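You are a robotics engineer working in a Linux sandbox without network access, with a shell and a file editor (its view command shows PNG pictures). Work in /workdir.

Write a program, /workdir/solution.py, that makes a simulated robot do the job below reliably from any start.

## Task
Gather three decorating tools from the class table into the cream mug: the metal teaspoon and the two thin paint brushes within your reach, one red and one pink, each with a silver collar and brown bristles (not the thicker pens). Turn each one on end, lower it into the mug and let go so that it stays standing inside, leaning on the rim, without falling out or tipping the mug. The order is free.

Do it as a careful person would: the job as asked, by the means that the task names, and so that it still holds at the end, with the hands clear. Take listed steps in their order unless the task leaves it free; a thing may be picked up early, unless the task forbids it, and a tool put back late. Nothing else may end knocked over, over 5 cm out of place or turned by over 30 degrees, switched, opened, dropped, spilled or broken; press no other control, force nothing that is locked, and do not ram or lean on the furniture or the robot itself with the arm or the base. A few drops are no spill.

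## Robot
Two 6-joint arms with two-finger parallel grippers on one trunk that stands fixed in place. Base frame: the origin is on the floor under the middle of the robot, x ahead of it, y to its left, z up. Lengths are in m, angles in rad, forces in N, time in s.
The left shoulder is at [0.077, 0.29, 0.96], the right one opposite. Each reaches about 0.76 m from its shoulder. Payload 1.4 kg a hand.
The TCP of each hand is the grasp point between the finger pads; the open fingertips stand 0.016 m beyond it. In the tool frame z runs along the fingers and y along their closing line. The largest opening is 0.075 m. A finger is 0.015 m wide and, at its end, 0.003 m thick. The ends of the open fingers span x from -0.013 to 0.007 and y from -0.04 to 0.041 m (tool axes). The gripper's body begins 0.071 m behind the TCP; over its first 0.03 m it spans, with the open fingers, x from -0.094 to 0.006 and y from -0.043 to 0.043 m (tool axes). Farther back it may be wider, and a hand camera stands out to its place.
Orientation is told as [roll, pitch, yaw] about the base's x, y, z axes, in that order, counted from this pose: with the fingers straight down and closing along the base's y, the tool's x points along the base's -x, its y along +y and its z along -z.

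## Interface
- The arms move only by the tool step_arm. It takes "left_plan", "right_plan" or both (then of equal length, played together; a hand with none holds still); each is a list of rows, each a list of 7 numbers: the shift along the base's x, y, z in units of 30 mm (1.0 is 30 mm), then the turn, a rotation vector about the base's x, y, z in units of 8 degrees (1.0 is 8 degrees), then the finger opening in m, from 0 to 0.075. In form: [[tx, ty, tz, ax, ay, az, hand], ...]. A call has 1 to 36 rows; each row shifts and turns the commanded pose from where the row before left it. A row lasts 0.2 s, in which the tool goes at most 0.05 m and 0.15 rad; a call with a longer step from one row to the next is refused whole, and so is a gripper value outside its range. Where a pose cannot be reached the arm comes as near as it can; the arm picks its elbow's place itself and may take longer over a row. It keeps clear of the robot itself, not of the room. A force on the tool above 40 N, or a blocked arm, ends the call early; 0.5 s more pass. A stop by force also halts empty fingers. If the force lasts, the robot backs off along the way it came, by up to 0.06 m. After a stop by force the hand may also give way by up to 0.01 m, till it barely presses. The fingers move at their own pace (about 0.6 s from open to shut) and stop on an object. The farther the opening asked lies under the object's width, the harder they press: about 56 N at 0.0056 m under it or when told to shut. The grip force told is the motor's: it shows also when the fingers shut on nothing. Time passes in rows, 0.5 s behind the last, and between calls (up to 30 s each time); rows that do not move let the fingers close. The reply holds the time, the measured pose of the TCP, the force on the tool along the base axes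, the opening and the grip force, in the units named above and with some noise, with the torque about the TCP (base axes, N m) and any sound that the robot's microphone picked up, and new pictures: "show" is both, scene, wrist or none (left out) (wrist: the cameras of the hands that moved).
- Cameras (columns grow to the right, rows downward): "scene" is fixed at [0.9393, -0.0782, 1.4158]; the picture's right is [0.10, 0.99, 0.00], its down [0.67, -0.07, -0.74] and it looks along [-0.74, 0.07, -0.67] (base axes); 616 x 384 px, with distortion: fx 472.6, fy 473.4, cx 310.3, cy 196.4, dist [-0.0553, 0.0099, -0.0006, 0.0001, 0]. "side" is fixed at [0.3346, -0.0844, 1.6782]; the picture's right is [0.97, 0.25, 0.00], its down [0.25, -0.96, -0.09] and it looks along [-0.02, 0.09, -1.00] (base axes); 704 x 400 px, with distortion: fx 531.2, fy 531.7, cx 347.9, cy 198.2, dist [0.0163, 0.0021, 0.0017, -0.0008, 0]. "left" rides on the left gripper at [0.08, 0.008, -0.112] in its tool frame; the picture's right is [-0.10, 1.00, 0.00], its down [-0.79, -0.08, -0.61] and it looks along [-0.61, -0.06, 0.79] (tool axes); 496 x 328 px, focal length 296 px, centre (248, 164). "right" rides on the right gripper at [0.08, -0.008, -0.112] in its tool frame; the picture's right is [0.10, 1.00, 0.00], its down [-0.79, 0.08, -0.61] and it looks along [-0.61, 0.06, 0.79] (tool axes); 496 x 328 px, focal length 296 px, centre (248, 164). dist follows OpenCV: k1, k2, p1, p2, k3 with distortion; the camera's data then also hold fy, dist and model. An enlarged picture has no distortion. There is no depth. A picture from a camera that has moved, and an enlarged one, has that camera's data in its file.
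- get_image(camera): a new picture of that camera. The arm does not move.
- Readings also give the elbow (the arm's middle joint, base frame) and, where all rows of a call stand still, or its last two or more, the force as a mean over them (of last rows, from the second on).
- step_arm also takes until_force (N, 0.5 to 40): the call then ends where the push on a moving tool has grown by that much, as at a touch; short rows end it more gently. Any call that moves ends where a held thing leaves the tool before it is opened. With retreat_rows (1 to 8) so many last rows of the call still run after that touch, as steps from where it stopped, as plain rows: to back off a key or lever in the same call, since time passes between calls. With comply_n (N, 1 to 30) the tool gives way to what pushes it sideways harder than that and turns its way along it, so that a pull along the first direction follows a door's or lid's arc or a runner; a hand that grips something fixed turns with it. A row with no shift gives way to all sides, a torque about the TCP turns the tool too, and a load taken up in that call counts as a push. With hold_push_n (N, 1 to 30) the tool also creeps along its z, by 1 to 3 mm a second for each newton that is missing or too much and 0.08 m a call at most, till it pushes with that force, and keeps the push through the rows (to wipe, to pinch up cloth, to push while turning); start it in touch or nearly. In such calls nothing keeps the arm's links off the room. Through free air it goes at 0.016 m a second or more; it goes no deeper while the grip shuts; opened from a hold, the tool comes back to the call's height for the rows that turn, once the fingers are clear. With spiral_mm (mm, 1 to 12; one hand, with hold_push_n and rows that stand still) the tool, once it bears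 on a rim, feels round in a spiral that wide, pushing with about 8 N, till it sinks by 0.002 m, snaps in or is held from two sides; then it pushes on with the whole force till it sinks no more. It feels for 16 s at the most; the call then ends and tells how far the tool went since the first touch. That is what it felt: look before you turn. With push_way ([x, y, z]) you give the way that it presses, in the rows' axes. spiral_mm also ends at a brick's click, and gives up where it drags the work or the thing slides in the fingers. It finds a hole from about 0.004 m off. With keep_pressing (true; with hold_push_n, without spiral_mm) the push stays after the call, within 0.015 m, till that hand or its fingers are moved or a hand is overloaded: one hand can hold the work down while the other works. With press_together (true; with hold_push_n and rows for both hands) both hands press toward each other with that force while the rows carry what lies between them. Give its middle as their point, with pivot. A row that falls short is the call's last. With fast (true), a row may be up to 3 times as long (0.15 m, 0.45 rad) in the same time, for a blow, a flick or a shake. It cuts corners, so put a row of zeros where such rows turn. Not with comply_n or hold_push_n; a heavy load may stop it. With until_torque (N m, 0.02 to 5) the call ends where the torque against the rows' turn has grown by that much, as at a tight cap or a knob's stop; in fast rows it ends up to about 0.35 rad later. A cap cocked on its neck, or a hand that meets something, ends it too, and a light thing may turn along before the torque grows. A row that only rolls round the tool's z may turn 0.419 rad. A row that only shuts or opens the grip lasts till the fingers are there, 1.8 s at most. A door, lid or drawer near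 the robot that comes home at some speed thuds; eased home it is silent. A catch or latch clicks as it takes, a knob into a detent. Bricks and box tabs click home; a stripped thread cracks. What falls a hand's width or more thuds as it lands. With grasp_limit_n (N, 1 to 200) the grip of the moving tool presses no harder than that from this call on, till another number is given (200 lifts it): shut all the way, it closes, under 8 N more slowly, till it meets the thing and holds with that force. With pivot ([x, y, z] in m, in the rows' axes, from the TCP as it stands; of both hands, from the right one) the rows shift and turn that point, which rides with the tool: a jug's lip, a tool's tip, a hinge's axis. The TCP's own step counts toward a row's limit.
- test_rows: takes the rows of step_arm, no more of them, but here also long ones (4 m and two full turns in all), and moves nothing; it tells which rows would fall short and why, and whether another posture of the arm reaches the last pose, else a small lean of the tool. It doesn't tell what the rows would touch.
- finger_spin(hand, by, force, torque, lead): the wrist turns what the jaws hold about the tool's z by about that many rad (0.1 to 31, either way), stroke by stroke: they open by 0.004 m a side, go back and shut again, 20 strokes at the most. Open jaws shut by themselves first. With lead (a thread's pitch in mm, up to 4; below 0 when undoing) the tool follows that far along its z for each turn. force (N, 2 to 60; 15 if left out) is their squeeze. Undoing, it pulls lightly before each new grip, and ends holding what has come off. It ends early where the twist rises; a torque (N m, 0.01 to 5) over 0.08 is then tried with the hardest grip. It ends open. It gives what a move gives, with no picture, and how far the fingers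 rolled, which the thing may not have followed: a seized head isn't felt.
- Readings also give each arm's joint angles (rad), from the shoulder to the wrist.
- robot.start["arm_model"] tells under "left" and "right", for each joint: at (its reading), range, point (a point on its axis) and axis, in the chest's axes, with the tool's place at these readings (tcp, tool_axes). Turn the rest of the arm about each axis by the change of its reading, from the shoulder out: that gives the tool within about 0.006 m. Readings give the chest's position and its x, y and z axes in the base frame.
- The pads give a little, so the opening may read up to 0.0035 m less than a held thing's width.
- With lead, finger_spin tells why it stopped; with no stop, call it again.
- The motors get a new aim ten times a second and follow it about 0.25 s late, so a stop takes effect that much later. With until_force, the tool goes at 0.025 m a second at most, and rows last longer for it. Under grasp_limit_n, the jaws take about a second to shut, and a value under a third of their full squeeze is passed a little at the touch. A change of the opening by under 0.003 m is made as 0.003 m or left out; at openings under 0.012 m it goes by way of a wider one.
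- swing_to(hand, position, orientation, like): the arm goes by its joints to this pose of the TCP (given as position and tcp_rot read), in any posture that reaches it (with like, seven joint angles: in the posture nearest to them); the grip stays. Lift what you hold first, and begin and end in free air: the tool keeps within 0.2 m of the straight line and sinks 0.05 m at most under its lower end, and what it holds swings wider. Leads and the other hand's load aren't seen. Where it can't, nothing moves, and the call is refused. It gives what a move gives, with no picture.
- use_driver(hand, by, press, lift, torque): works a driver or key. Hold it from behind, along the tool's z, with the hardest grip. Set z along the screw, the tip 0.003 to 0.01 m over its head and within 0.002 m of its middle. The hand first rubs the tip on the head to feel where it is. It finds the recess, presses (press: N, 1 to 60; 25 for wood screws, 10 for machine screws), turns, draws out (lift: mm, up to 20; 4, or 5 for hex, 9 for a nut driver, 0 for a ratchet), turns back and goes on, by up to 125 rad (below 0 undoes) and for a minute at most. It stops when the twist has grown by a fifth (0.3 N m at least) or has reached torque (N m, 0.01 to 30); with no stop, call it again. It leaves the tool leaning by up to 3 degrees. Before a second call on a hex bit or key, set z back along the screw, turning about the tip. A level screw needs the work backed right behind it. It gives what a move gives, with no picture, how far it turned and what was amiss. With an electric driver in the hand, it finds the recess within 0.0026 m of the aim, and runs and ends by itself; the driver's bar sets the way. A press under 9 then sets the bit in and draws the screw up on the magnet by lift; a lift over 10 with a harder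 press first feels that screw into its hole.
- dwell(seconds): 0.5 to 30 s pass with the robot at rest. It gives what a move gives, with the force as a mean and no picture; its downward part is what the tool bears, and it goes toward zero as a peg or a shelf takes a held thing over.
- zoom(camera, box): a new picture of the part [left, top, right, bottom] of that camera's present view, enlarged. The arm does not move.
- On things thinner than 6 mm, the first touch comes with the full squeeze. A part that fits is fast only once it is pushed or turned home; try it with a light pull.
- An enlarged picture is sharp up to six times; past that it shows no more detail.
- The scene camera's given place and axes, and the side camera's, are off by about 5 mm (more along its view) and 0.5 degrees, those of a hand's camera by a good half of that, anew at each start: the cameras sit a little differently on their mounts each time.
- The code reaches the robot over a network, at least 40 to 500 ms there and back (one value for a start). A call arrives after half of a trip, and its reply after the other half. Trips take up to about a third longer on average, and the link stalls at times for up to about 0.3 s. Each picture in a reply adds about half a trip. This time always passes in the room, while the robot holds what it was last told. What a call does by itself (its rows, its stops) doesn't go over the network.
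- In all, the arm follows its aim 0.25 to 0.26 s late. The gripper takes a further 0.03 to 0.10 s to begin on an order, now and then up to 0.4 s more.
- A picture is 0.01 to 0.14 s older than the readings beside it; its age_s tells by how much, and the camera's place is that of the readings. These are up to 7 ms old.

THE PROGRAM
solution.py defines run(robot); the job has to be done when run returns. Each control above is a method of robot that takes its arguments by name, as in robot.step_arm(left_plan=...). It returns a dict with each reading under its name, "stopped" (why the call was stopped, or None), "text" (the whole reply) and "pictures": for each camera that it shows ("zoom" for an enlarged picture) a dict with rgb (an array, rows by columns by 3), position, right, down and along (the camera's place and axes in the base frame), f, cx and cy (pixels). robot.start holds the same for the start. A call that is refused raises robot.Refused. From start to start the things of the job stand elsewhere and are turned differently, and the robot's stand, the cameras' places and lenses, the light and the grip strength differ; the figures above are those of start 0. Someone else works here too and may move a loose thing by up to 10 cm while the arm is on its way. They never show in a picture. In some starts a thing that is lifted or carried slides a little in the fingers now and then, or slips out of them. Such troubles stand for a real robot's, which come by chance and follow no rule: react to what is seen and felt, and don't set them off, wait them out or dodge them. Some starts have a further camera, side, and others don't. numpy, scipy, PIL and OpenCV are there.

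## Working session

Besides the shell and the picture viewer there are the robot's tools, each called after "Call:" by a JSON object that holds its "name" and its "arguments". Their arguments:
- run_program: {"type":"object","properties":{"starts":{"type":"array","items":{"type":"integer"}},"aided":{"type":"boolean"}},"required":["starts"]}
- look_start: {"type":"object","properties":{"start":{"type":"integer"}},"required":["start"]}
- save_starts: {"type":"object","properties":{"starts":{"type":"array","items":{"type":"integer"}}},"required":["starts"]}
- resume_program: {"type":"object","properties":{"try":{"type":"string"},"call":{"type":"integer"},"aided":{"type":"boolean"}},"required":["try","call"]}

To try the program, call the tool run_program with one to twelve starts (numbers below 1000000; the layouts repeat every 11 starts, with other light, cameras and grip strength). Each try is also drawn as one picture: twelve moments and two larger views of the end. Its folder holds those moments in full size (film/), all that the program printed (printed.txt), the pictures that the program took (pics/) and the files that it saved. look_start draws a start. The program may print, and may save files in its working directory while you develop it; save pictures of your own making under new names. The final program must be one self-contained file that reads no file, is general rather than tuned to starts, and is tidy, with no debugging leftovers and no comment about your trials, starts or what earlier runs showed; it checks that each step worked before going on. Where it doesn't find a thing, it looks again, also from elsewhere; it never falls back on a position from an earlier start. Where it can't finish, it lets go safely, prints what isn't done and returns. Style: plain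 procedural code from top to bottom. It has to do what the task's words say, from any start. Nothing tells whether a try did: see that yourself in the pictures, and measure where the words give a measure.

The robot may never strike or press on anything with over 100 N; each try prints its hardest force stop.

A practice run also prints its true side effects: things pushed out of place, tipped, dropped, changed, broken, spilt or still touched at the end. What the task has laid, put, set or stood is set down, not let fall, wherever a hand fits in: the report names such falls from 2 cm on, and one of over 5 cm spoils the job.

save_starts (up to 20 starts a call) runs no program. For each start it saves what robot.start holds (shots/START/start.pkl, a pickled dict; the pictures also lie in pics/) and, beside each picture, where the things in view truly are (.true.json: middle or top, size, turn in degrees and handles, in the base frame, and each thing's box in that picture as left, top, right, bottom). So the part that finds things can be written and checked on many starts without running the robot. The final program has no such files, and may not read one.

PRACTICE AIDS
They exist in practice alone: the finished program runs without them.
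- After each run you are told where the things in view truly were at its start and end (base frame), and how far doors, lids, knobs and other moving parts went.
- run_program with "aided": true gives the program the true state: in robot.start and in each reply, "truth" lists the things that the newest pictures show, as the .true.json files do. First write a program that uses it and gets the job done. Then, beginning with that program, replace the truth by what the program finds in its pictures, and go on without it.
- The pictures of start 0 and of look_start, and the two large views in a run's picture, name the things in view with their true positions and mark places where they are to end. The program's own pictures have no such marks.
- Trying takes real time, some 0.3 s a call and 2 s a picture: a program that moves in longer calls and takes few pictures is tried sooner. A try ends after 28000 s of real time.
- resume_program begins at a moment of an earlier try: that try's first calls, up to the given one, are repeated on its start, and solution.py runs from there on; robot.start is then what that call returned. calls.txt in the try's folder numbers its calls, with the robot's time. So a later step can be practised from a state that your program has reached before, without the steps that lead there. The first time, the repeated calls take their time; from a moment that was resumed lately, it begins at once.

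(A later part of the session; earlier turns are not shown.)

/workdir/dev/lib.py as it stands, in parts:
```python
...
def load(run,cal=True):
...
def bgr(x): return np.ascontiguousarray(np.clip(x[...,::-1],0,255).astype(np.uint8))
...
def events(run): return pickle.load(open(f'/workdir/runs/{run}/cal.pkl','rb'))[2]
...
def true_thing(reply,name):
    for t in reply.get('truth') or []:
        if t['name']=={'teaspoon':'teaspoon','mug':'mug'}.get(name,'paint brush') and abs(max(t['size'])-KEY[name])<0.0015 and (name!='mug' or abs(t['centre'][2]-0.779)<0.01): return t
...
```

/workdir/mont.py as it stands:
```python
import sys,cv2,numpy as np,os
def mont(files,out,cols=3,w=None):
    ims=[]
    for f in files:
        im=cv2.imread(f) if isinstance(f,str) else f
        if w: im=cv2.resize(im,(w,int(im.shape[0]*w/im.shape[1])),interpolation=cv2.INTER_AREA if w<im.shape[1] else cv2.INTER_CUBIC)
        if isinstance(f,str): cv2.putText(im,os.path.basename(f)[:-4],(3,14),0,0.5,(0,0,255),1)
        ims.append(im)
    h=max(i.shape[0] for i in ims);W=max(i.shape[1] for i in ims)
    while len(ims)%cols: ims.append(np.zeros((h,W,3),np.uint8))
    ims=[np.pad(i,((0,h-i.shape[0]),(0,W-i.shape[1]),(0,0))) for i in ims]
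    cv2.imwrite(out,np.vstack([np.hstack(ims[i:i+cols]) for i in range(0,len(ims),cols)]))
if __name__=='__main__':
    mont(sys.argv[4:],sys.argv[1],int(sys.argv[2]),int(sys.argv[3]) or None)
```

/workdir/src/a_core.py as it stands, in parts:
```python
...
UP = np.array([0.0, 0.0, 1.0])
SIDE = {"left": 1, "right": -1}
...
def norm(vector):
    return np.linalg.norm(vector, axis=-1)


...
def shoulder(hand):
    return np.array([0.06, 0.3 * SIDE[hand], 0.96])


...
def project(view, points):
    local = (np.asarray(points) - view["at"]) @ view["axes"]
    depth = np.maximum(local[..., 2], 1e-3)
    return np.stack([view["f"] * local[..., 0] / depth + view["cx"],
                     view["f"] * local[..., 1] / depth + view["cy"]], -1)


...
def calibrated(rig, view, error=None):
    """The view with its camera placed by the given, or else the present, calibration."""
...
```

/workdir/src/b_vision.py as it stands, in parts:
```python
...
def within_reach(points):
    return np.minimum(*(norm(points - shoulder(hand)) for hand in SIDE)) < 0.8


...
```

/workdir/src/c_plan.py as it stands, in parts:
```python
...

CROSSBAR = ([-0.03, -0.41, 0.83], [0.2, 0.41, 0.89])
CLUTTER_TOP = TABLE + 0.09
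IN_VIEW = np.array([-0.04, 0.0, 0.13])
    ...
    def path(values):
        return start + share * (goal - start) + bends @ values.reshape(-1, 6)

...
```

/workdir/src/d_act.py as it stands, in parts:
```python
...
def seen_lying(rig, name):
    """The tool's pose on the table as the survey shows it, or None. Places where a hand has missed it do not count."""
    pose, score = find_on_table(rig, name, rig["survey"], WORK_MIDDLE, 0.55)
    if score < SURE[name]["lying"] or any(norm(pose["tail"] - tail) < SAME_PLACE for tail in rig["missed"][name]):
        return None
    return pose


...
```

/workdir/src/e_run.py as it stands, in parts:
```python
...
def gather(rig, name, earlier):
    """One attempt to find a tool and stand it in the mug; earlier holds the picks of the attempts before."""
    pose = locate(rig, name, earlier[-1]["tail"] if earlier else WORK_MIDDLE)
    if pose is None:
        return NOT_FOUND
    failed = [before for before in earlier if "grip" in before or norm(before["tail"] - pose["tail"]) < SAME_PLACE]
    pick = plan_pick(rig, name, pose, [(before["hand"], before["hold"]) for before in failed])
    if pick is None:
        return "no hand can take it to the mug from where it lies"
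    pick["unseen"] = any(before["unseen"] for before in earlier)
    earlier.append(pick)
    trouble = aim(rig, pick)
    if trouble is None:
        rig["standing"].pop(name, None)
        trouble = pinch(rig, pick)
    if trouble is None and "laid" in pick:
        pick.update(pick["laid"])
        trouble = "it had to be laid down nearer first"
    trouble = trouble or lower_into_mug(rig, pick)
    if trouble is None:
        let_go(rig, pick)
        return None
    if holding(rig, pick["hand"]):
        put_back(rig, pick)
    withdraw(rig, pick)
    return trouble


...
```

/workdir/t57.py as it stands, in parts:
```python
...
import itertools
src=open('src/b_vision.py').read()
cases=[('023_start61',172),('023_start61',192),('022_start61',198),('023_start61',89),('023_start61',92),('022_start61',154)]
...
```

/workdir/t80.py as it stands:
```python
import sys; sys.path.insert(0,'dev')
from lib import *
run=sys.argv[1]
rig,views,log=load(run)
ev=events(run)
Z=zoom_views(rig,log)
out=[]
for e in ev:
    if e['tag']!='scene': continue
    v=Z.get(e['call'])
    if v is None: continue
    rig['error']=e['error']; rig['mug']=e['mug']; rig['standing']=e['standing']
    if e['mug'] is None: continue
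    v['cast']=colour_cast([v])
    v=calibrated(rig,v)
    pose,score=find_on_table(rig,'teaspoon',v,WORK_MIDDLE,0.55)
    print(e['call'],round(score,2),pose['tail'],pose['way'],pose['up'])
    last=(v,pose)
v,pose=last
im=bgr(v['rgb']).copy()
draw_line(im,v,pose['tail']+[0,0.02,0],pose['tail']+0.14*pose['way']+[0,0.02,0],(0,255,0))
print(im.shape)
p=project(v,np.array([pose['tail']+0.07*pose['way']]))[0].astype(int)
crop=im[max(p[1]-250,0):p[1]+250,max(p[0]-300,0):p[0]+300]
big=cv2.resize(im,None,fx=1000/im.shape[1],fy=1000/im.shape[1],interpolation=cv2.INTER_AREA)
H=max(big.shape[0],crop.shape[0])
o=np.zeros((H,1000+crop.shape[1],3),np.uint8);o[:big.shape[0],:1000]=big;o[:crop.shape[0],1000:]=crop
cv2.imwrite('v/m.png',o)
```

```bash
cd /workdir && cat src/a_core.py
```

```text
"""Stand the teaspoon and the two thin paint brushes in the cream mug.

The hands' cameras are first matched with the scene camera. Then each tool is found, pinched near one end,
turned on end over the mug, lowered to its floor and let go so that it tips against the rim. Every step is
checked in pictures or readings, and a step that has failed is tried again from a fresh look at the table.
"""
from functools import partial

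import cv2
import numpy as np
from scipy.optimize import least_squares
from scipy.spatial.transform import Rotation

TABLE = 0.73
UP = np.array([0.0, 0.0, 1.0])
SIDE = {"left": 1, "right": -1}


# ---------------------------------------------------------------- geometry

def turn(vector):
    return Rotation.from_rotvec(vector).as_matrix()


def heading(angle):
    return np.stack([np.cos(angle), np.sin(angle), 0.0 * angle], -1)


def norm(vector):
    return np.linalg.norm(vector, axis=-1)


def grid(*values):
    """All combinations of the given values, one flat array for each."""
    return [a.ravel() for a in np.meshgrid(*values, indexing="ij")]


def both_ways(extent, count):
    return np.linspace(-extent, extent, count)


def hand_axes(yaw, tilt, roll):
    """Tool axes that look along yaw, with the fingers tilted forward and rolled sideways."""
    angles = np.stack(np.broadcast_arrays(-tilt, roll, yaw), -1)
    return Rotation.from_euler("yxz", angles).as_matrix() @ np.diag([-1.0, 1.0, -1.0])


# -------------------------------------------------------------- kinematics
# Both arms are described by the same six angles: swing, shoulder, elbow, wrist pitch,
# wrist yaw and roll. All functions take batches.

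UPPER_ARM, FOREARM, FOREARM_BEND, WRIST_LINK, SHOULDER_OUT = 0.264, 0.2522, 0.2408, 0.0739, 0.02
WRIST_TO_TCP = np.array([0.044, 0.0, 0.1665])
JOINT_LOW = np.radians([-100, -60, 24, -76, 14, -111])
JOINT_HIGH = np.radians([100, 105, 150, 76, 166, 111])
LOW_WEIGHT = np.array([1, 1, 0.2, 1, 1, 1])


def shoulder(hand):
    return np.array([0.06, 0.3 * SIDE[hand], 0.96])


def arm_corners(hand, q):
    """Places of the shoulder, the elbow and the two joints of the wrist, along the first axis."""
    swing, lift, elbow, pitch = np.moveaxis(q, -1, 0)[:4, ..., None]
    out = heading(swing[..., 0])
    links = (UPPER_ARM, lift), (FOREARM, lift + elbow - FOREARM_BEND), (WRIST_LINK, lift + elbow + pitch)
    spans = [length * (np.sin(angle) * out + np.cos(angle) * UP) for length, angle in links]
    return np.cumsum([shoulder(hand) + SHOULDER_OUT * out] + spans, 0)


def tool_pose(hand, q):
    forearm_end, wrist = arm_corners(hand, q)[2:]
    link, across = (wrist - forearm_end) / WRIST_LINK, heading(q[..., 0] + np.pi / 2)
    yaw, roll = q[..., 4:5], q[..., 5:]
    z = np.sin(yaw) * link + np.cos(yaw) * across
    y = np.sin(yaw) * across - np.cos(yaw) * link
    x = np.cross(y, z)
    axes = np.stack([np.cos(roll) * x - np.sin(roll) * y, np.sin(roll) * x + np.cos(roll) * y, z], -1)
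    return wrist + axes @ WRIST_TO_TCP, axes


def arm_points(hand, q):
    """Points along the middle of the arm, from the shoulder to the gripper's body."""
    corners = arm_corners(hand, q)
    corners = np.concatenate([corners, [corners[-1] + 0.09 * tool_pose(hand, q)[1][..., 2]]])
    shares = [np.linspace(a, b, count + 1)[1:] for a, b, count in zip(corners, corners[1:], (4, 4, 1, 2))]
    return np.moveaxis(np.concatenate(shares), 0, -2)


def joints_for(hand, position, axes):
    """Joint angles that give a tool pose; beyond reach, those of the stretched arm."""
    wrist = position - axes @ WRIST_TO_TCP - shoulder(hand)
    swing = np.arctan2(wrist[..., 1], wrist[..., 0])
    out = np.einsum("...i,...ij->...j", heading(swing), axes)
    across = np.einsum("...i,...ij->...j", heading(swing + np.pi / 2), axes)
    link = np.arctan2(out[..., 2], axes[..., 2, 2]) % (2 * np.pi)
    reach = norm(wrist[..., :2]) - SHOULDER_OUT - WRIST_LINK * np.sin(link)
    rise = wrist[..., 2] - WRIST_LINK * np.cos(link)
    cosine = (reach ** 2 + rise ** 2 - UPPER_ARM ** 2 - FOREARM ** 2) / (2 * UPPER_ARM * FOREARM)
    bend = np.arccos(np.clip(cosine, -1, 1))
    lift = np.arctan2(reach, rise) - np.arctan2(FOREARM * np.sin(bend), UPPER_ARM + FOREARM * np.cos(bend))
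    elbow = bend + FOREARM_BEND
    yaw = np.arccos(np.clip(across[..., 2], -1, 1))
    return np.stack([swing, lift, elbow, link - lift - elbow, yaw, np.arctan2(-across[..., 0], across[..., 1])], -1)


def joint_room(q):
    """Room of the tightest joint, negative outside its range. A nearly stretched elbow has little reach to give."""
    return np.minimum((q - JOINT_LOW) * LOW_WEIGHT, JOINT_HIGH - q).min(-1)


# ----------------------------------------------------------------- cameras
# A view is a picture with its camera's calibrated place ("at") and axes.

def project(view, points):
    local = (np.asarray(points) - view["at"]) @ view["axes"]
    depth = np.maximum(local[..., 2], 1e-3)
    return np.stack([view["f"] * local[..., 0] / depth + view["cx"],
                     view["f"] * local[..., 1] / depth + view["cy"]], -1)


def on_plane(view, pixels, height):
    """Where the rays through the pixels meet a level plane."""
    pixels = np.asarray(pixels, float)
    local = np.stack([(pixels[..., 0] - view["cx"]) / view["f"], (pixels[..., 1] - view["cy"]) / view["f"],
                      np.ones(pixels.shape[:-1])], -1)
    rays = local @ view["axes"].T
    return view["at"] + rays * ((height - view["at"][2]) / np.minimum(rays[..., 2], -0.02))[..., None]


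def sample(view, image, points):
    """Values of an image of the view at a two-dimensional array of points, and which of them it shows."""
    pixels = (project(view, points) - 0.5).astype(np.float32)
    shown = cv2.remap(view["clear"], pixels, None, cv2.INTER_NEAREST) > 0
    return cv2.remap(image, pixels, None, cv2.INTER_LINEAR, borderMode=cv2.BORDER_REPLICATE), shown


def plane_points(centre, half, spacing, height):
    """A square grid on a level plane: x grows with the column, y with the row."""
    offsets = spacing * np.arange(-round(half / spacing), round(half / spacing) + 1)
    x, y = np.meshgrid(centre[0] + offsets, centre[1] + offsets)
    return np.stack([x, y, np.full_like(x, height)], -1)


def blur(image, sigma, mask=None):
    image = image.astype(np.float32)
    if mask is None:
        return cv2.GaussianBlur(image, (0, 0), sigma)
    weight = (mask if image.ndim == 2 else np.dstack([mask] * image.shape[2])).astype(np.float32)
    return blur(image * weight, sigma) / (blur(weight, sigma) + 1e-6)


def disc(radius):
    return cv2.getStructuringElement(cv2.MORPH_ELLIPSE, (2 * radius + 1, 2 * radius + 1))


# ---------------------------------------------------------- the hand's shape
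# In the tool frame. The fingers are wedges: straight on the camera's side, sloping on the other.

FINGER_EDGE = np.array([[0.006, 0.016], [0.006, 0.0], [0.006, -0.015], [0.006, -0.03], [0.006, -0.045],
                        [-0.006, 0.016], [-0.014, 0.008], [-0.022, 0.0], [-0.032, -0.01], [-0.042, -0.02],
                        [-0.054, -0.03], [-0.072, -0.043], [-0.097, -0.051]])
CARRIAGE = np.stack(grid([-0.097, -0.065, -0.03, 0.006], [-0.046, -0.023, 0.0, 0.023, 0.046], [-0.056, -0.085]), -1)
CAMERA_MOUNT = np.array([[0.03, 0.0, -0.118], [0.055, 0.0, -0.118], [0.075, 0.0, -0.118], [0.088, 0.0, -0.138]]
                        + [[x, y, z] for x, z in ((0.088, -0.107), (0.104, -0.123)) for y in (-0.02, 0.0, 0.02)])
WRIST = np.stack(grid([-0.075, -0.044, -0.013], [-0.03, 0.03], [-0.12, -0.16, -0.2]), -1)
WIDE_OPEN = 0.075


def finger_thickness(z):
    return np.interp(z, [-0.043, -0.009, 0.016], [0.027, 0.007, 0.003])


def finger_points(opening, sign):
    x, z = FINGER_EDGE.T
    faces = [np.stack([x, sign * (opening / 2 + share * finger_thickness(z)), z], -1) for share in (0, 1)]
    return np.concatenate(faces)


def hand_points(opening):
    return np.concatenate([finger_points(opening, 1), finger_points(opening, -1), CARRIAGE, CAMERA_MOUNT, WRIST])


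def gap_to_box(points, low, high):
    outside = np.maximum(np.subtract(low, points), np.subtract(points, high))
    return norm(np.maximum(outside, 0)) + np.minimum(outside.max(-1), 0)


def gap_to_hand(position, axes, opening, points):
    """Distance of each of the points from the solid hand, for a batch of poses."""
    local = (points - position[..., None, :]) @ axes
    x, y, z = np.moveaxis(local, -1, 0)
    slope = np.interp(z, FINGER_EDGE[:4:-1, 1], FINGER_EDGE[:4:-1, 0])
    beside = np.abs(y) - opening / 2 - finger_thickness(z)
    fingers = np.max([z - 0.016, -0.056 - z, x - 0.006, 0.7 * (slope - x), beside], 0)
    boxes = [gap_to_box(local, part.min(0), part.max(0)) for part in (CARRIAGE, CAMERA_MOUNT, WRIST)]
    return np.min([fingers] + boxes, 0)


def placed(position, axes, points):
    """Points of the tool frame in the base frame, for a batch of poses."""
    return position[..., None, :] + points @ np.swapaxes(axes, -1, -2)


# ------------------------------------------------------------- calibration
# The motors' angles and the cameras' mounts are all a little off. One error vector holds
# the scene camera's turn and shift and, for each arm, six joint offsets and its camera's
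# turn and shift. Each hand picture of the table is matched with the scene camera's and refines it.

SCENE_ERROR = slice(0, 6)
JOINT_ERROR = {"left": slice(6, 12), "right": slice(18, 24)}
MOUNT_ERROR = {"left": slice(12, 18), "right": slice(24, 30)}
ARM_SPREAD = [0.012, 0.02, 0.02, 0.05, 0.04, 0.04] + [0.005] * 3 + [0.004] * 3
ERROR_SPREAD = np.array([0.008] * 3 + [0.006] * 3 + 2 * ARM_SPREAD)
JOINT_PLAY = np.radians([0.15, 0.2, 0.2, 0.35, 0.35, 0.3])
SHARPNESS = 0.00075
FINGERTIPS = np.array([[0.0055, -0.0387, 0.0155], [0.0055, 0.0387, 0.0155]])


def read_joints(reply, hand):
    swing, lift, _, elbow, pitch, yaw, roll = reply[hand + "_joint angles"]
    side = SIDE[hand]
    return np.array([-side * swing, lift, elbow, pitch, np.pi / 2 - side * (yaw - np.pi / 2), side * roll])


def picture_axes(picture):
    return Rotation.from_matrix(np.stack([picture["right"], picture["down"], picture["along"]], -1)).as_matrix()


def make_rig(robot):
    """Everything that is known about the robot and the table."""
    rig = {"robot": robot, "reply": robot.start, "error": np.zeros(30), "doubt": np.diag(ERROR_SPREAD ** 2),
           "scene_at": np.array(robot.start["pictures"]["scene"]["position"]), "mount": {}, "cast": {}, "opening": {},
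           "hands": list(SIDE), "mug": None, "standing": {}, "missed": {name: [] for name in LENGTH}}
    for hand in SIDE:
        picture = robot.start["pictures"][hand]
        position, axes = tool_pose(hand, read_joints(robot.start, hand))
        rig["mount"][hand] = ((picture["position"] - position) @ axes, axes.T @ picture_axes(picture))
        rig["opening"][hand] = float(np.clip(robot.start[hand + "_opening"], 0, WIDE_OPEN))
    return rig


def true_joints(rig, hand):
    return read_joints(rig["reply"], hand) + rig["error"][JOINT_ERROR[hand]]


def calibrated(rig, view, error=None):
    """The view with its camera placed by the given, or else the present, calibration."""
    error = rig["error"] if error is None else error
    hand = view["camera"]
    if hand == "scene":
        slip = error[SCENE_ERROR]
        return dict(view, at=view["position"] + slip[3:], axes=turn(slip[:3]) @ view["given_axes"])
    slip = error[MOUNT_ERROR[hand]]
    position, axes = tool_pose(hand, view["joints"] + error[JOINT_ERROR[hand]])
    offset, mount_axes = rig["mount"][hand]
    return dict(view, at=position + axes @ (offset + slip[3:]), axes=axes @ turn(slip[:3]) @ mount_axes,
                tool=(position, axes))


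def make_view(rig, camera, picture):
    """A calibrated view, with a mask of the pixels that a hand camera's own fingers leave clear."""
    clear = picture.get("filled", np.ones(picture["rgb"].shape[:2])).astype(np.uint8)
    view = dict(picture, camera=camera, given_axes=picture_axes(picture), clear=clear, cast=rig["cast"].get(camera),
                rgb=picture["rgb"].astype(np.float32))
    if camera != "scene":
        view["joints"] = read_joints(rig["reply"], camera)
    view = calibrated(rig, view)
    if camera != "scene":
        opening = rig["reply"][camera + "_opening"]
        for part in (finger_points(opening, 1), finger_points(opening, -1), CARRIAGE * [1, 1.6, 1]):
            outline = cv2.convexHull(project(view, placed(*view["tool"], part)).astype(np.int32))
            cv2.fillConvexPoly(view["clear"], outline, 0)
        view["clear"] = cv2.erode(view["clear"], disc(3))
    return view


def hand_view(rig, hand):
    step(rig, hand, [still(rig["opening"][hand])], show="wrist")
    return make_view(rig, hand, rig["reply"]["pictures"][hand])


def stitched(tiles):
    """Enlarged pictures from one camera joined into one, with their exposures evened out."""
    size, f = np.array(tiles[0]["rgb"].shape[1::-1]), tiles[0]["f"]
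    corners = np.array([(np.outer([0, 1], size) - [tile["cx"], tile["cy"]]) * f / tile["f"] for tile in tiles])
    low = corners.min((0, 1))
    width, height = np.ceil(corners.max((0, 1)) - low).astype(int)
    ramp = np.outer(*(np.minimum(np.arange(n), np.arange(n)[::-1]) + 0.5 for n in size[::-1]))
    total, weight = np.zeros((height, width, 3), np.float32), np.zeros((height, width, 1), np.float32)
    for tile, corner in zip(tiles, corners):
        scale = f / tile["f"]
        placing = np.c_[scale * np.eye(2), corner[0] - low + (scale - 1) / 2]
        rgb = cv2.warpAffine(tile["rgb"].astype(np.float32), placing, (width, height), borderMode=cv2.BORDER_REPLICATE)
        share = cv2.warpAffine(ramp.astype(np.float32), placing, (width, height))[..., None]
        both = (share * weight)[..., 0] > 0
        gain = np.median((total[both] / weight[both] + 1) / (rgb[both] + 1), 0) if both.any() else 1
        total, weight = total + gain * rgb * share, weight + share
    rgb = np.where(weight > 0.1, total / (weight + 1e-6), np.median(tiles[0]["rgb"], (0, 1)))
    return dict(tiles[0], rgb=rgb, cx=-low[0], cy=-low[1], filled=weight[..., 0] > 0.1)


def scene_view(rig, points):
    """A sharp picture from the scene camera that covers the points, as far as it sees them."""
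    whole = make_view(rig, "scene", rig["robot"].start["pictures"]["scene"])
    size, pixels = np.array(whole["rgb"].shape[1::-1]), project(whole, points)
    part = size / np.clip(norm(points.mean(0) - whole["at"]) / whole["f"] / SHARPNESS, 1, 6)
    spare = np.maximum(part - np.ptp(pixels, axis=0), 0) / 2
    first, last = np.clip([pixels.min(0) - spare, pixels.max(0) + spare - part], 0, size - part)
    counts = np.ceil((last - first) / (0.88 * part) - 0.05).astype(int) + 1
    corners = np.stack(grid(*map(np.linspace, first, last, counts)), -1)
    tiles = [rig["robot"].zoom(camera="scene", box=np.r_[corner, corner + part].tolist())["pictures"]["zoom"]
             for corner in corners]
    return make_view(rig, "scene", stitched(tiles))


def refine(rig, misfit):
    """Fold a measurement into the calibration, unless it disagrees with what is known."""
    root = np.linalg.cholesky(rig["doubt"])
    fit = least_squares(lambda v: np.r_[v, misfit(rig["error"] + root @ v)], np.zeros(30), method="lm")
    if norm(fit.x) > 7:
        return False
    rig["error"] = rig["error"] + root @ fit.x
    rig["doubt"] = root @ np.linalg.inv(fit.jac.T @ fit.jac) @ root.T
    return True


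def texture(view, points):
    """Fine pattern of the table, free of the cameras' brightness, and where it is seen."""
    colours, seen = sample(view, view["rgb"], points)
    light = np.log(colours.mean(2) + 10)
    return np.tanh((blur(light, 1, seen) - blur(light, 5, seen)) / 0.05) * seen, seen


def table_matches(rig, view, spacing, reach):
    """Pairs of table points, as the hand camera and as the scene camera place the same patch."""
    middle = on_plane(view, [view["cx"], view["cy"] / 2], TABLE)
    points = plane_points(middle, 0.22 + reach * spacing, spacing, TABLE)
    own, seen = texture(view, points)
    known, _ = texture(calibrated(rig, rig["survey"]), points)
    patch = 13
    seen &= norm(points - view["at"]) < 4 * (view["at"][2] - TABLE)
    seen = cv2.erode(seen.astype(np.uint8), np.ones((2 * patch + 5, 2 * patch + 5)))
    places = np.arange(patch + reach, len(points) - patch - reach, 8)
    pairs = []
    for row, col in zip(*grid(places, places)):
        if not seen[row, col]:
            continue
        piece = own[row - patch:row + patch + 1, col - patch:col + patch + 1]
        area = known[row - patch - reach:row + patch + reach + 1, col - patch - reach:col + patch + reach + 1]
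        fit = cv2.matchTemplate(area, piece, cv2.TM_CCOEFF_NORMED)
        _, best, _, (x, y) = cv2.minMaxLoc(fit)
        if best < 0.55 or not (1 < x < 2 * reach - 1 and 1 < y < 2 * reach - 1):
            continue
        near = fit[y - 2:y + 3, x - 2:x + 3]
        if best - max(near[::4].max(), near[:, ::4].max()) < 0.03:
            continue
        fine = [(a - b) / (2 * (a + b - 2 * best) - 1e-9) for a, b in (near[2, 1:4:2], near[1:4:2, 2])]
        pairs.append([points[row, col], points[row, col] + spacing * np.r_[np.add([x, y], fine) - reach, 0]])
    return np.reshape(pairs, (-1, 2, 3))


def register(rig, view, coarse=False):
    """Refine the calibration with a hand view of the table. Gives the corrected view, or None."""
    joints = JOINT_ERROR[view["camera"]]
    rig["doubt"][joints, joints] += np.diag(JOINT_PLAY ** 2)
    before = rig["error"], rig["doubt"]
    scene = calibrated(rig, rig["survey"])
    for spacing, reach in ([(0.002, 32)] if coarse else []) + [(0.001, 14), (0.001, 5)]:
        view, scene = calibrated(rig, view), calibrated(rig, scene)
        pairs = table_matches(rig, view, spacing, reach)
        rig["error"], rig["doubt"] = before
        if len(pairs) < 12:
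            return None
        _, agree = cv2.findHomography(pairs[:, 0, :2] / spacing, pairs[:, 1, :2] / spacing, cv2.RANSAC, 1.2)
        if agree is None or np.count_nonzero(agree) < 12:
            return None
        pairs = pairs[agree.ravel() > 0]
        own, known = project(view, pairs[:, 0]), project(scene, pairs[:, 1])
        noise = 0.5 * spacing * np.sqrt(len(pairs) / 12)

        def misfit(error):
            apart = (on_plane(calibrated(rig, view, error), own, TABLE)
                     - on_plane(calibrated(rig, scene, error), known, TABLE))
            return apart[:, :2].ravel() / noise

        if not refine(rig, misfit):
            return None
    return calibrated(rig, view)


def register_fingertips(rig, views):
    """Find the open fingertips in several views of one hand camera and refine its mount."""
    brightest = np.max([blur(view["rgb"].max(2), 0.6) for view in views], 0)
    view, found = calibrated(rig, views[-1]), []
    for col, row in project(view, placed(*view["tool"], FINGERTIPS)).astype(int):
        window = brightest[row - 24:row + 32, col - 24:col + 24]
        window = cv2.resize(window, None, fx=4, fy=4, interpolation=cv2.INTER_CUBIC)
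        dark = window < (np.percentile(window, 3) + np.percentile(window, 70)) / 2
        _, labels = cv2.connectedComponents(cv2.morphologyEx(dark.astype(np.uint8), cv2.MORPH_OPEN, disc(4)))
        rows, cols = np.nonzero(labels == np.bincount(labels[-1], labels[-1] > 0).argmax())
        found.append([col - 24 + (cols[rows < rows.min() + 5].mean() + 0.5) / 4, row - 24 + rows.min() / 4])

    def misfit(error):
        moved = calibrated(rig, view, error)
        return (project(moved, placed(*moved["tool"], FINGERTIPS)) - found).ravel() / 0.6

    return refine(rig, misfit)


# ------------------------------------------------------------------ motion

ROW_SHIFT, ROW_TURN = 0.03, np.radians(8)


def still(opening):
    return [0.0] * 6 + [opening]


def step(rig, hand, rows, **options):
    """Play rows on one arm; gives the reason for a stop, or None."""
    rows = np.array(rows, float).tolist()
    for first in range(0, len(rows), 36):
        try:
            rig["reply"] = rig["robot"].step_arm(**{hand + "_plan": rows[first:first + 36]}, **options)
        except rig["robot"].Refused as refusal:
            return f"the move was refused: {refusal}"
        if rig["reply"]["stopped"]:
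            return rig["reply"]["stopped"]
    return None


def turns_between(axes):
    return Rotation.from_matrix(axes[1:] @ np.swapaxes(axes[:-1], 1, 2)).as_rotvec()


def follow(rig, hand, waypoints, pace=0.04, **options):
    """Move through true joint positions, by at most pace metres a row."""
    corners = np.vstack([true_joints(rig, hand), waypoints])
    path = np.concatenate([np.linspace(a, b, 30) for a, b in zip(corners, corners[1:])])
    positions, axes = tool_pose(hand, path)
    effort = np.maximum(norm(np.diff(positions, axis=0)) / pace, norm(turns_between(axes)) / min(5 * pace, 0.13))
    progress = np.r_[0, np.cumsum(effort)]
    marks = np.linspace(0, progress[-1], int(progress[-1]) + 2)
    path = np.stack([np.interp(marks, progress, joint) for joint in path.T], -1)
    positions, axes = tool_pose(hand, path - rig["error"][JOINT_ERROR[hand]])
    openings = np.full(len(path) - 1, rig["opening"][hand])
    rows = np.c_[np.diff(positions, axis=0) / ROW_SHIFT, turns_between(axes) / ROW_TURN, openings]
    return step(rig, hand, rows, **options)


def set_opening(rig, hand, opening):
    rig["opening"][hand] = opening
    return step(rig, hand, [still(opening)] * 2)
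```

```bash
cd /workdir && cat > /tmp/e1.py <<'EOF'
def edit(path, pairs):
    s=open(path).read()
    for a,b in pairs:
        assert s.count(a)==1,(a,s.count(a))
        s=s.replace(a,b)
    open(path,'w').write(s)
edit('src/b_vision.py',[('''    return np.minimum(*(norm(points - shoulder(hand)) for hand in SIDE)) < 0.8
''','''    return (np.minimum(*(norm(points - shoulder(hand)) for hand in SIDE)) < 0.8) & (points[..., 0] > CROSSBAR[1][0])
''')])
edit('src/c_plan.py',[('''CROSSBAR = ([-0.03, -0.41, 0.83], [0.2, 0.41, 0.89])
''','')])
edit('src/a_core.py',[('''SIDE = {"left": 1, "right": -1}
''','''SIDE = {"left": 1, "right": -1}
CROSSBAR = ([-0.03, -0.41, 0.83], [0.2, 0.41, 0.89])
''')])
edit('src/e_run.py',[('''    if pick is None:
        return "no hand''','''    if pick is None:
        rig["missed"][name].append(pose["tail"])
        return "no hand''')])
edit('src/d_act.py',[('''Places where a hand has missed it do not count."""''','''Places where no hand could get it do not count."""''')])
EOF
python3 /tmp/e1.py && python3 t80.py 041_start4009 && python3 build.py && awk 'length>120' solution.py; wc -l solution.py; python3 t78.py 041 | tail -20; python3 ends.py 041
```

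```text
49 0.73 [ 0.716 -0.128  0.739] [-0.993 -0.117  0.   ] [0. 0. 1.]
112 0.31 [0.538 0.228 0.739] [0.871 0.492 0.   ] [0. 0. 1.]
157 0.32 [0.538 0.228 0.739] [0.87  0.493 0.   ] [0. 0. 1.]
256 0.33 [0.538 0.229 0.739] [0.871 0.491 0.   ] [0. 0. 1.]
(779, 1571, 3)
1548 lines
1548 solution.py
pink brush head up 8 [-40,0):0/0 [0,8):0/0 [8,14):0/1 [14,20):0/5 [20,50):0/2 late 0 | fit lean steep [] settled pct [18. 21. 34.]
pink brush head down 4 [-40,0):0/0 [0,8):0/0 [8,14):0/0 [14,20):0/1 [20,50):0/3 late 0 | fit lean steep [] settled pct [36. 36. 37.]
red brush head up 6 [-40,0):0/0 [0,8):0/0 [8,14):0/1 [14,20):0/3 [20,50):0/2 late 0 | fit lean steep [] settled pct [33. 33. 34.]
red brush head down 6 [-40,0):0/0 [0,8):0/0 [8,14):0/0 [14,20):0/1 [20,50):1/5 late 0 | fit lean steep [30] settled pct [37. 37. 38.]
teaspoon head up 6 [-40,0):0/0 [0,8):0/5 [8,14):0/1 [14,20):0/0 [20,50):0/0 late 0 | fit lean steep [] settled pct [18. 18. 28.]
teaspoon head down 6 [-40,0):0/1 [0,8):0/2 [8,14):0/2 [14,20):0/1 [20,50):0/0 late 0 | fit lean steep [] settled pct [18. 19. 19.]
[('041_4009', 'red ', 0, 21, 12, 0.799, 0)]
```

View /workdir/v/m.png

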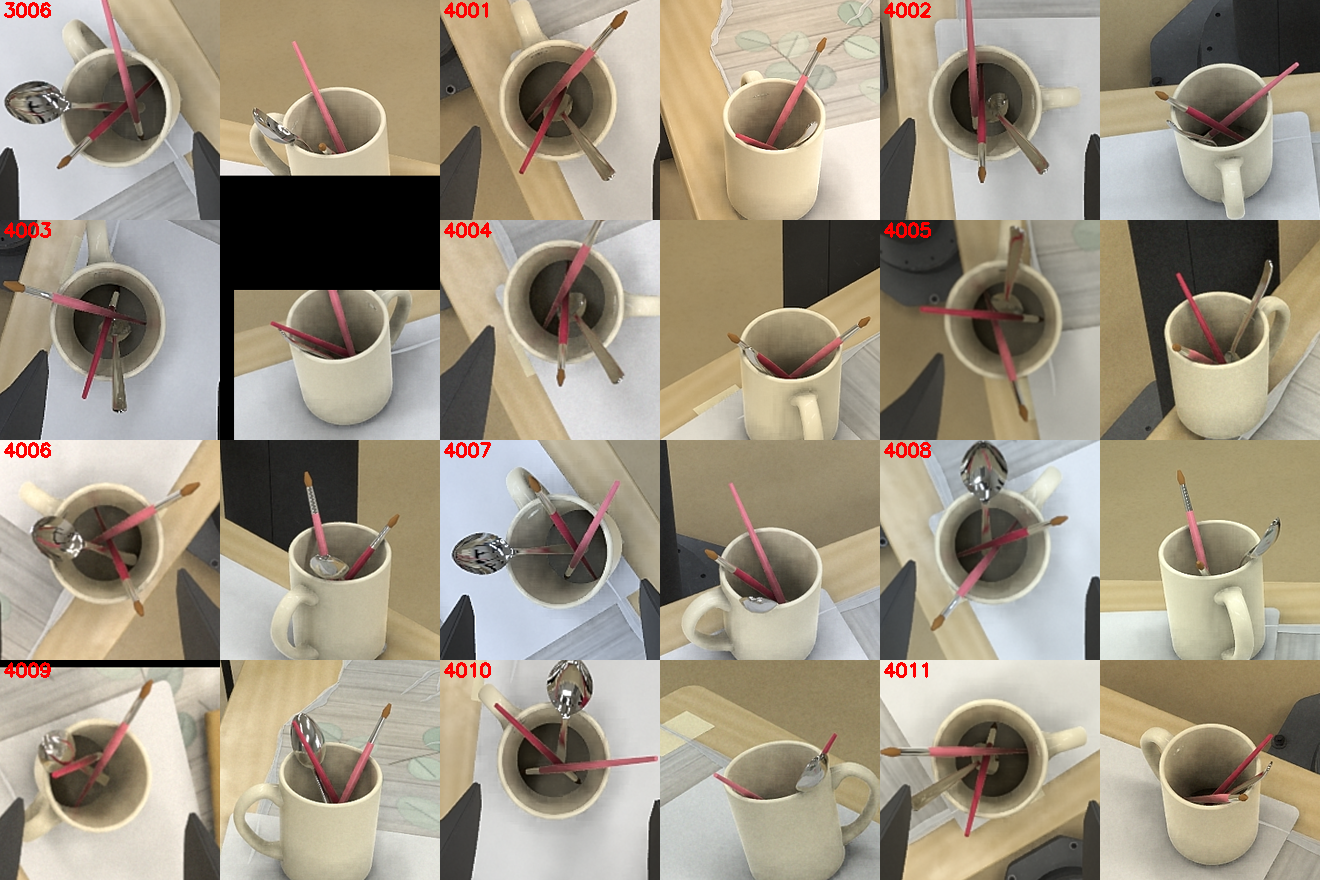

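```bash
cd /workdir && cat > t81.py <<'EOF'
import sys; sys.path.insert(0,'dev')
from lib import *
run=sys.argv[1]
rig,views,log=load(run)
ev=events(run)
for e in ev:
    if e['tag']=='stand':
        f=e['found'][0];x=e['expected']
        print(e['call'],e['name'],'score %.2f'%e['found'][1],'fit foot',f['foot'],'dir %.0f lean %.0f'%(np.degrees(np.arctan2(f['rise'][1],f['rise'][0])),np.degrees(np.arccos(f['rise'][2]))),'| expected dir %.0f'%np.degrees(np.arctan2(x['rise'][1],x['rise'][0])))
        for j in range(e['call'],0,-1):
            r=log[j][2]
            if r.get('truth'):
                t=true_thing(r,e['name'])
                if t: print('    truth',j,{k:t[k] for k in t if k not in('box','name')});break
V=[v for v in views if v['call'] in [e['call'] for e in ev if e['tag']=='above']]
ims=[]
for v,e in zip(V,[e for e in ev if e['tag']=='above']):
    v=calibrated(rig,v,e['error'])
    p=project(v,np.array([e['mug']+0.1*UP]))[0].astype(int)
    im=cv2.copyMakeBorder(bgr(v['rgb']),100,100,100,100,cv2.BORDER_CONSTANT)
    ims.append(cv2.resize(im[p[1]+10:p[1]+190,p[0]+10:p[0]+190],None,fx=2.2,fy=2.2,interpolation=cv2.INTER_CUBIC))
cv2.imwrite('v/m.png',np.hstack(ims))
EOF
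python3 t81.py 041_start4009
```

```text
94 teaspoon score 0.13 fit foot [-0.027  0.022  0.011] dir -72 lean 14 | expected dir -73
    truth 94 {'centre': [0.524, -0.009, 0.795], 'size': [0.14, 0.029, 0.014], 'yaw': 179.0, 'tilt': 122, 'foot_top_z': [0.732, 0.859], 'handles': [[0.534, -0.01, 0.779]]}
157 red brush score 0.49 fit foot [0.017 0.028 0.011] dir -143 lean 30 | expected dir -134
    truth 157 {'centre': [0.524, -0.007, 0.799], 'size': [0.136, 0.007, 0.007], 'yaw': 33.0, 'tilt': 73, 'foot_top_z': [0.737, 0.861]}
157 teaspoon score 0.22 fit foot [0.033 0.003 0.011] dir 180 lean 37 | expected dir -73
    truth 157 {'centre': [0.524, -0.011, 0.795], 'size': [0.14, 0.029, 0.014], 'yaw': 179.0, 'tilt': 122, 'foot_top_z': [0.732, 0.859], 'handles': [[0.534, -0.011, 0.779]]}
202 red brush score 0.50 fit foot [0.018 0.028 0.011] dir -145 lean 30 | expected dir -143
    truth 202 {'centre': [0.524, -0.006, 0.799], 'size': [0.136, 0.007, 0.007], 'yaw': 32.0, 'tilt': 73, 'foot_top_z': [0.737, 0.861]}
202 pink brush score 0.61 fit foot [ 0.01  -0.028  0.011] dir 99 lean 35 | expected dir 90
    truth 202 {'centre': [0.536, 0.0, 0.803], 'size': [0.156, 0.007, 0.007], 'yaw': 99.0, 'tilt': 79, 'foot_top_z': [0.737, 0.868]}
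202 teaspoon score 0.16 fit foot [-0.022  0.027  0.011] dir -90 lean 19 | expected dir -73
    truth 202 {'centre': [0.524, -0.011, 0.795], 'size': [0.14, 0.029, 0.014], 'yaw': -180.0, 'tilt': 122, 'foot_top_z': [0.732, 0.859], 'handles': [[0.534, -0.011, 0.779]]}
```

View /workdir/v/m.png

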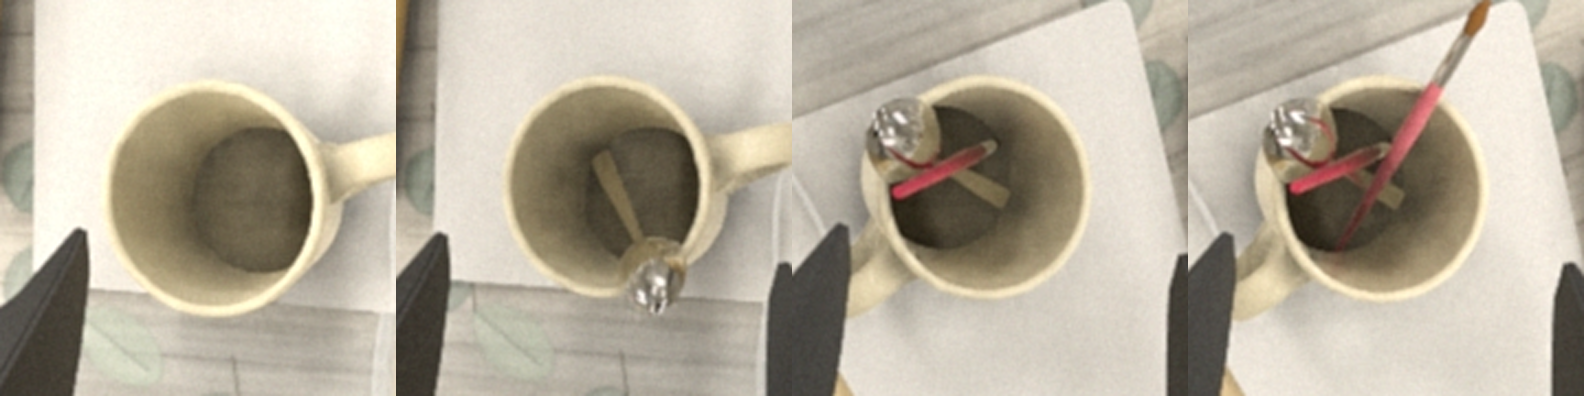

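```bash
cd /workdir && cat t62.py; echo ------; cat t47.py; echo ------; cat t39.py; echo -----; ls dev dev/cache | head -60; ls runs | sed 's/_.*//' | uniq -c | tr '\n' ' '; for r in runs/*; do [ -f $r/cal.pkl ] && echo $r; done | sed 's/_.*//' | uniq -c | tr '\n' ' '; nproc; free -g
```

```text
exec(open('t39.py').read().split('def job')[0])
ang=lambda v:np.degrees(np.arctan2(v[1],v[0]));wrap=lambda a:(a+180)%360-180
def job(run):
    log=pickle.load(open(f'runs/{run}/log.pkl','rb'));E=events(run);out=[];seen=set();last={};k=0
    for e in E:
        if e['tag']!='stand': continue
        while k<=e['call']:
            for kk in list(LENGTH)+['mug']:
                t=true_thing(log[k][2],kk)
                if t: last[kk]=t
            k+=1
        name=e['name'];t=last[name];m=last['mug'];mc=np.array(m['centre'])-0.019*heading(np.radians(m['yaw']))
        if t['centre'][2]<0.77: continue
        bh=e['expected']['by_head'];f,r=true_line(t,name,bh);f=f-np.r_[mc[:2],TABLE];top=f+LENGTH[name]*r;g=e['found'][0];gt=g['foot']+LENGTH[name]*g['rise']
        out.append(dict(run=run,name=name,first=name not in seen,n=len(e['standing']),bh=bh,dev=wrap(ang(top)-ang(e['expected']['rise'])),err=1000*norm(top-gt),score=e['found'][1],out=1000*norm(top[:2]),z=top[2]+TABLE,est=wrap(ang(gt)-ang(e['expected']['rise']))));seen.add(name)
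    return out
if __name__=='__main__':
  from multiprocessing import Pool
  R=sum(Pool(2).map(job,sorted(os.path.basename(p) for a in sys.argv[1:] for p in glob.glob('runs/%s*'%a) if os.path.exists(p+'/cal.pkl'))),[])
  for name in LENGTH:
    for bh in (False,True):
      X=[r for r in R if r['name']==name and r['bh']==bh and r['first']]
      print(name,'by_head' if bh else 'by_tail','dev',np.sort(np.abs([r['dev'] for r in X])).round().astype(int))
      X=[r for r in R if r['name']==name and r['bh']==bh and r['n']<3]
      if X: print('   top err (n<3)',np.sort([r['err'] for r in X]).round().astype(int)[-14:],len(X),'out',np.percentile([r['out'] for r in X],[0,50,100]),'z',np.percentile([r['z'] for r in X],[0,50,100]))
  print([(r['run'],r['name'][:4],r['n'],round(r['err']),round(r['score'],2)) for r in R if r['n']<3 and r['err']>22])
------
# standing detector on logged checks: present vs absent tools. 'make' caches crops
exec(open('dev/lib.py').read())
_g=grey_of
def grey_of(view,cast,spread): return view['grey'] if 'grey' in view else _g(view,cast,spread)
def crop(v,mug):
    c=project(v,mug+np.stack(grid([-.11,.11],[-.11,.11],[0,.17]),-1)) if v['camera']=='scene' else np.array([[0,0],[9999,9999]])
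    lo=np.maximum(c.min(0),0).astype(int);hi=c.max(0).astype(int)
    w={k:x for k,x in v.items() if k in('at','axes','f','cx','cy','camera','cast','tool')}
    w['cx']-=lo[0];w['cy']-=lo[1];w['rgb']=np.clip(v['rgb'][lo[1]:hi[1],lo[0]:hi[0]],0,255).round().astype(np.uint8);w['clear']=v['clear'][lo[1]:hi[1],lo[0]:hi[0]].copy()
    w['grey']=_g(v,v['cast'],0.1);return w
def make(run):
    rig,views,log=load(run);Z=zoom_views(rig,log);V={v['call']:v for v in views if not v['zoom']};out={};above=None
    for e in events(run):
        rig['error']=e['error']
        if e['tag']=='above': above=calibrated(rig,V[e['call']])
        if e['tag']=='stand' and e['call'] in Z:
            if e['call'] not in out:
                vs,ms=[calibrated(rig,Z[e['call']])],[e['mug']]
                if above is not None:
                    m,s=find_mug(above,e['mug'],0.03)
                    if s>=SURE_OF_MUG: vs.append(above);ms.append(m)
                above=None
                tr={n:next((x for x in (true_thing(log[c][2],n) for c in range(e['call'],e['call']-14,-1)) if x),None) for n in LENGTH}
                out[e['call']]=dict(run=run,call=e['call'],views=[crop(v,m) for v,m in zip(vs,ms)],mugs=ms,exp={},inside={n:t is not None and t['centre'][2]>0.78 for n,t in tr.items()})
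            out[e['call']]['exp'][e['name']]=e['expected']
    return list(out.values())
def job(i):
    x=B[i];vs=[dict(v,rgb=v['rgb'].astype(np.float32)) for v in x['views']];rng=np.random.default_rng(i);res=[]
    for n in LENGTH:
        ex=x['exp'].get(n)
        if ex is None:
            a=rng.uniform(0,6.3,1);f,r=leaning(-0.02*heading(a)[:,:2],a,0.031);ex=dict(foot=f[0],rise=r[0],by_head=bool(rng.integers(2)))
        res.append((n,x['inside'][n] or n in x['exp'] and not x['run'].startswith(('014','015')),find_standing(vs,x['mugs'],n,ex)[1],x['run'][9:],x['call'],len(vs)))
    return res
from multiprocessing import Pool
cv2.setNumThreads(1)
if len(sys.argv)>1:
    runs=sorted(os.path.basename(p) for a in sys.argv[1:] for p in glob.glob('runs/%s*'%a))
    B=sum(Pool(2).map(make,runs,1),[]);pickle.dump(B,open('dev/stand.pkl','wb'))
B=pickle.load(open('dev/stand.pkl','rb'))
R=sum(Pool(2).map(job,range(len(B)),4),[])
print(len(B),'checks, without top view:',sum(len(b['views'])==1 for b in B))
for n in LENGTH:
    T=sorted([r for r in R if r[0]==n and r[1]],key=lambda r:r[2]);F=sorted([r for r in R if r[0]==n and not r[1]],key=lambda r:-r[2])
    f=lambda L:' '.join('%.2f(%s@%d)'%(r[2],r[3],r[4]) for r in L[:6])
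    print(n,len(T),len(F),'median %.2f'%np.median([r[2] for r in T]),'\n  in ',f(T),'\n  out',f(F))
------
# true end state: distance of each tool's shaft from the mug's axis at rim height (on the rim = ~30+), lean angle
exec(open('dev/lib.py').read())
def true_line(t,name,by_head):
    c=np.array(t['centre']);L=LENGTH[name]+0.001*(name!='teaspoon')
    if name=='teaspoon':
        el=np.radians(t['tilt']);el=min(el,np.pi-el);el=max(el,np.arcsin(min((c[2]-0.742)/0.07,1))-0.1)
    else: el=np.arcsin(min((c[2]-0.7395)/(L/2),1))
    r=np.cos(el)*heading(np.radians(t['yaw']))*(1 if by_head else -1)+np.sin(el)*UP
    return c-L/2*r,r
def job(run):
    log=pickle.load(open(f'runs/{run}/log.pkl','rb'));E=events(run);out=[];last={}
    for n,kw,r in log:
        for k in list(LENGTH)+['mug']:
            t=true_thing(r,k)
            if t: last[k]=t
    m=last['mug'];mc=np.array(m['centre'])-0.019*heading(np.radians(m['yaw']));st=E[-1]['standing']
    fits={e['name']:e['found'] for e in E if e['tag']=='stand'}
    for name in st:
        t=last[name]
        if t['centre'][2]<0.77: continue
        f,r=true_line(t,name,st[name]['by_head']);at=lambda f,r:(f+r*(0.827-f[2])/r[2])
        g=fits[name][0];gf=g['foot']+np.r_[mc[:2],TABLE]
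        out.append('%s r%2.0f l%2.0f (fit top%2.0f foot%2.0f)'%(name[:4],1000*norm((at(f,r)-mc)[:2]),np.degrees(np.arccos(r[2])),1000*norm((at(f,r)-at(gf,g['rise']))[:2]),1000*norm((f-gf)[:2])))
    return run[4:]+' '+' | '.join(out)
if __name__=='__main__':
  from multiprocessing import Pool
  print('\n'.join(Pool(2).map(job,sorted(os.path.basename(p) for a in sys.argv[1:] for p in glob.glob('runs/%s*'%a)))))
-----
dev:
backup
bench.pkl
cache
clutter.pkl
exp1.py
exp2.py
exp3.py
handle.pkl
handle2.pkl
held.pkl
lib.py
record.py
slip.py
spoons.pkl
src_before_flow
stand.pkl
stand2.pkl
starts.pkl
stop2.py
survey.py
t17.pkl
t32.pkl
t35.pkl
t44.pkl
t65.pkl
trace.py
watch.py

dev/cache:
012_start20.pkl
012_start24.pkl
012_start25.pkl
012_start26.pkl
012_start27.pkl
012_start28.pkl
013_start29.pkl
013_start30.pkl
013_start31.pkl
013_start32.pkl
013_start33.pkl
013_start34.pkl
013_start35.pkl
013_start36.pkl
014_start37.pkl
014_start39.pkl
014_start40.pkl
014_start43.pkl
015_start37.pkl
015_start38.pkl
015_start41.pkl
015_start42.pkl
015_start44.pkl
015_start46.pkl
019_start107.pkl
019_start113.pkl
019_start126.pkl
019_start137.pkl
019_start140.pkl
019_start143.pkl
      1 002       3 003       1 004       1 005      12 006       1 007       4 008       8 009       4 010       2 011       6 012       8 013       4 014       6 015       7 019       8 020      10 021       8 022       8 023      11 024      12 025       4 026      12 027      12 028       1 029      12 030      12 031      12 032       2 033       1 034       1 035      12 036       1 037       1 038       1 039       1 040      12 041      12 runs/006       1 runs/007       4 runs/008       8 runs/009       4 runs/010       2 runs/011       6 runs/012       8 runs/013       4 runs/014       6 runs/015       7 runs/019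       8 runs/020      10 runs/021       8 runs/022       8 runs/023       4 runs/026      12 runs/027       1 runs/029      12 runs/030       2 runs/033      12 runs/041 2
               total        used        free      shared  buff/cache   available
Mem:               3           0           2           0           1           3
Swap:              0           0           0
```

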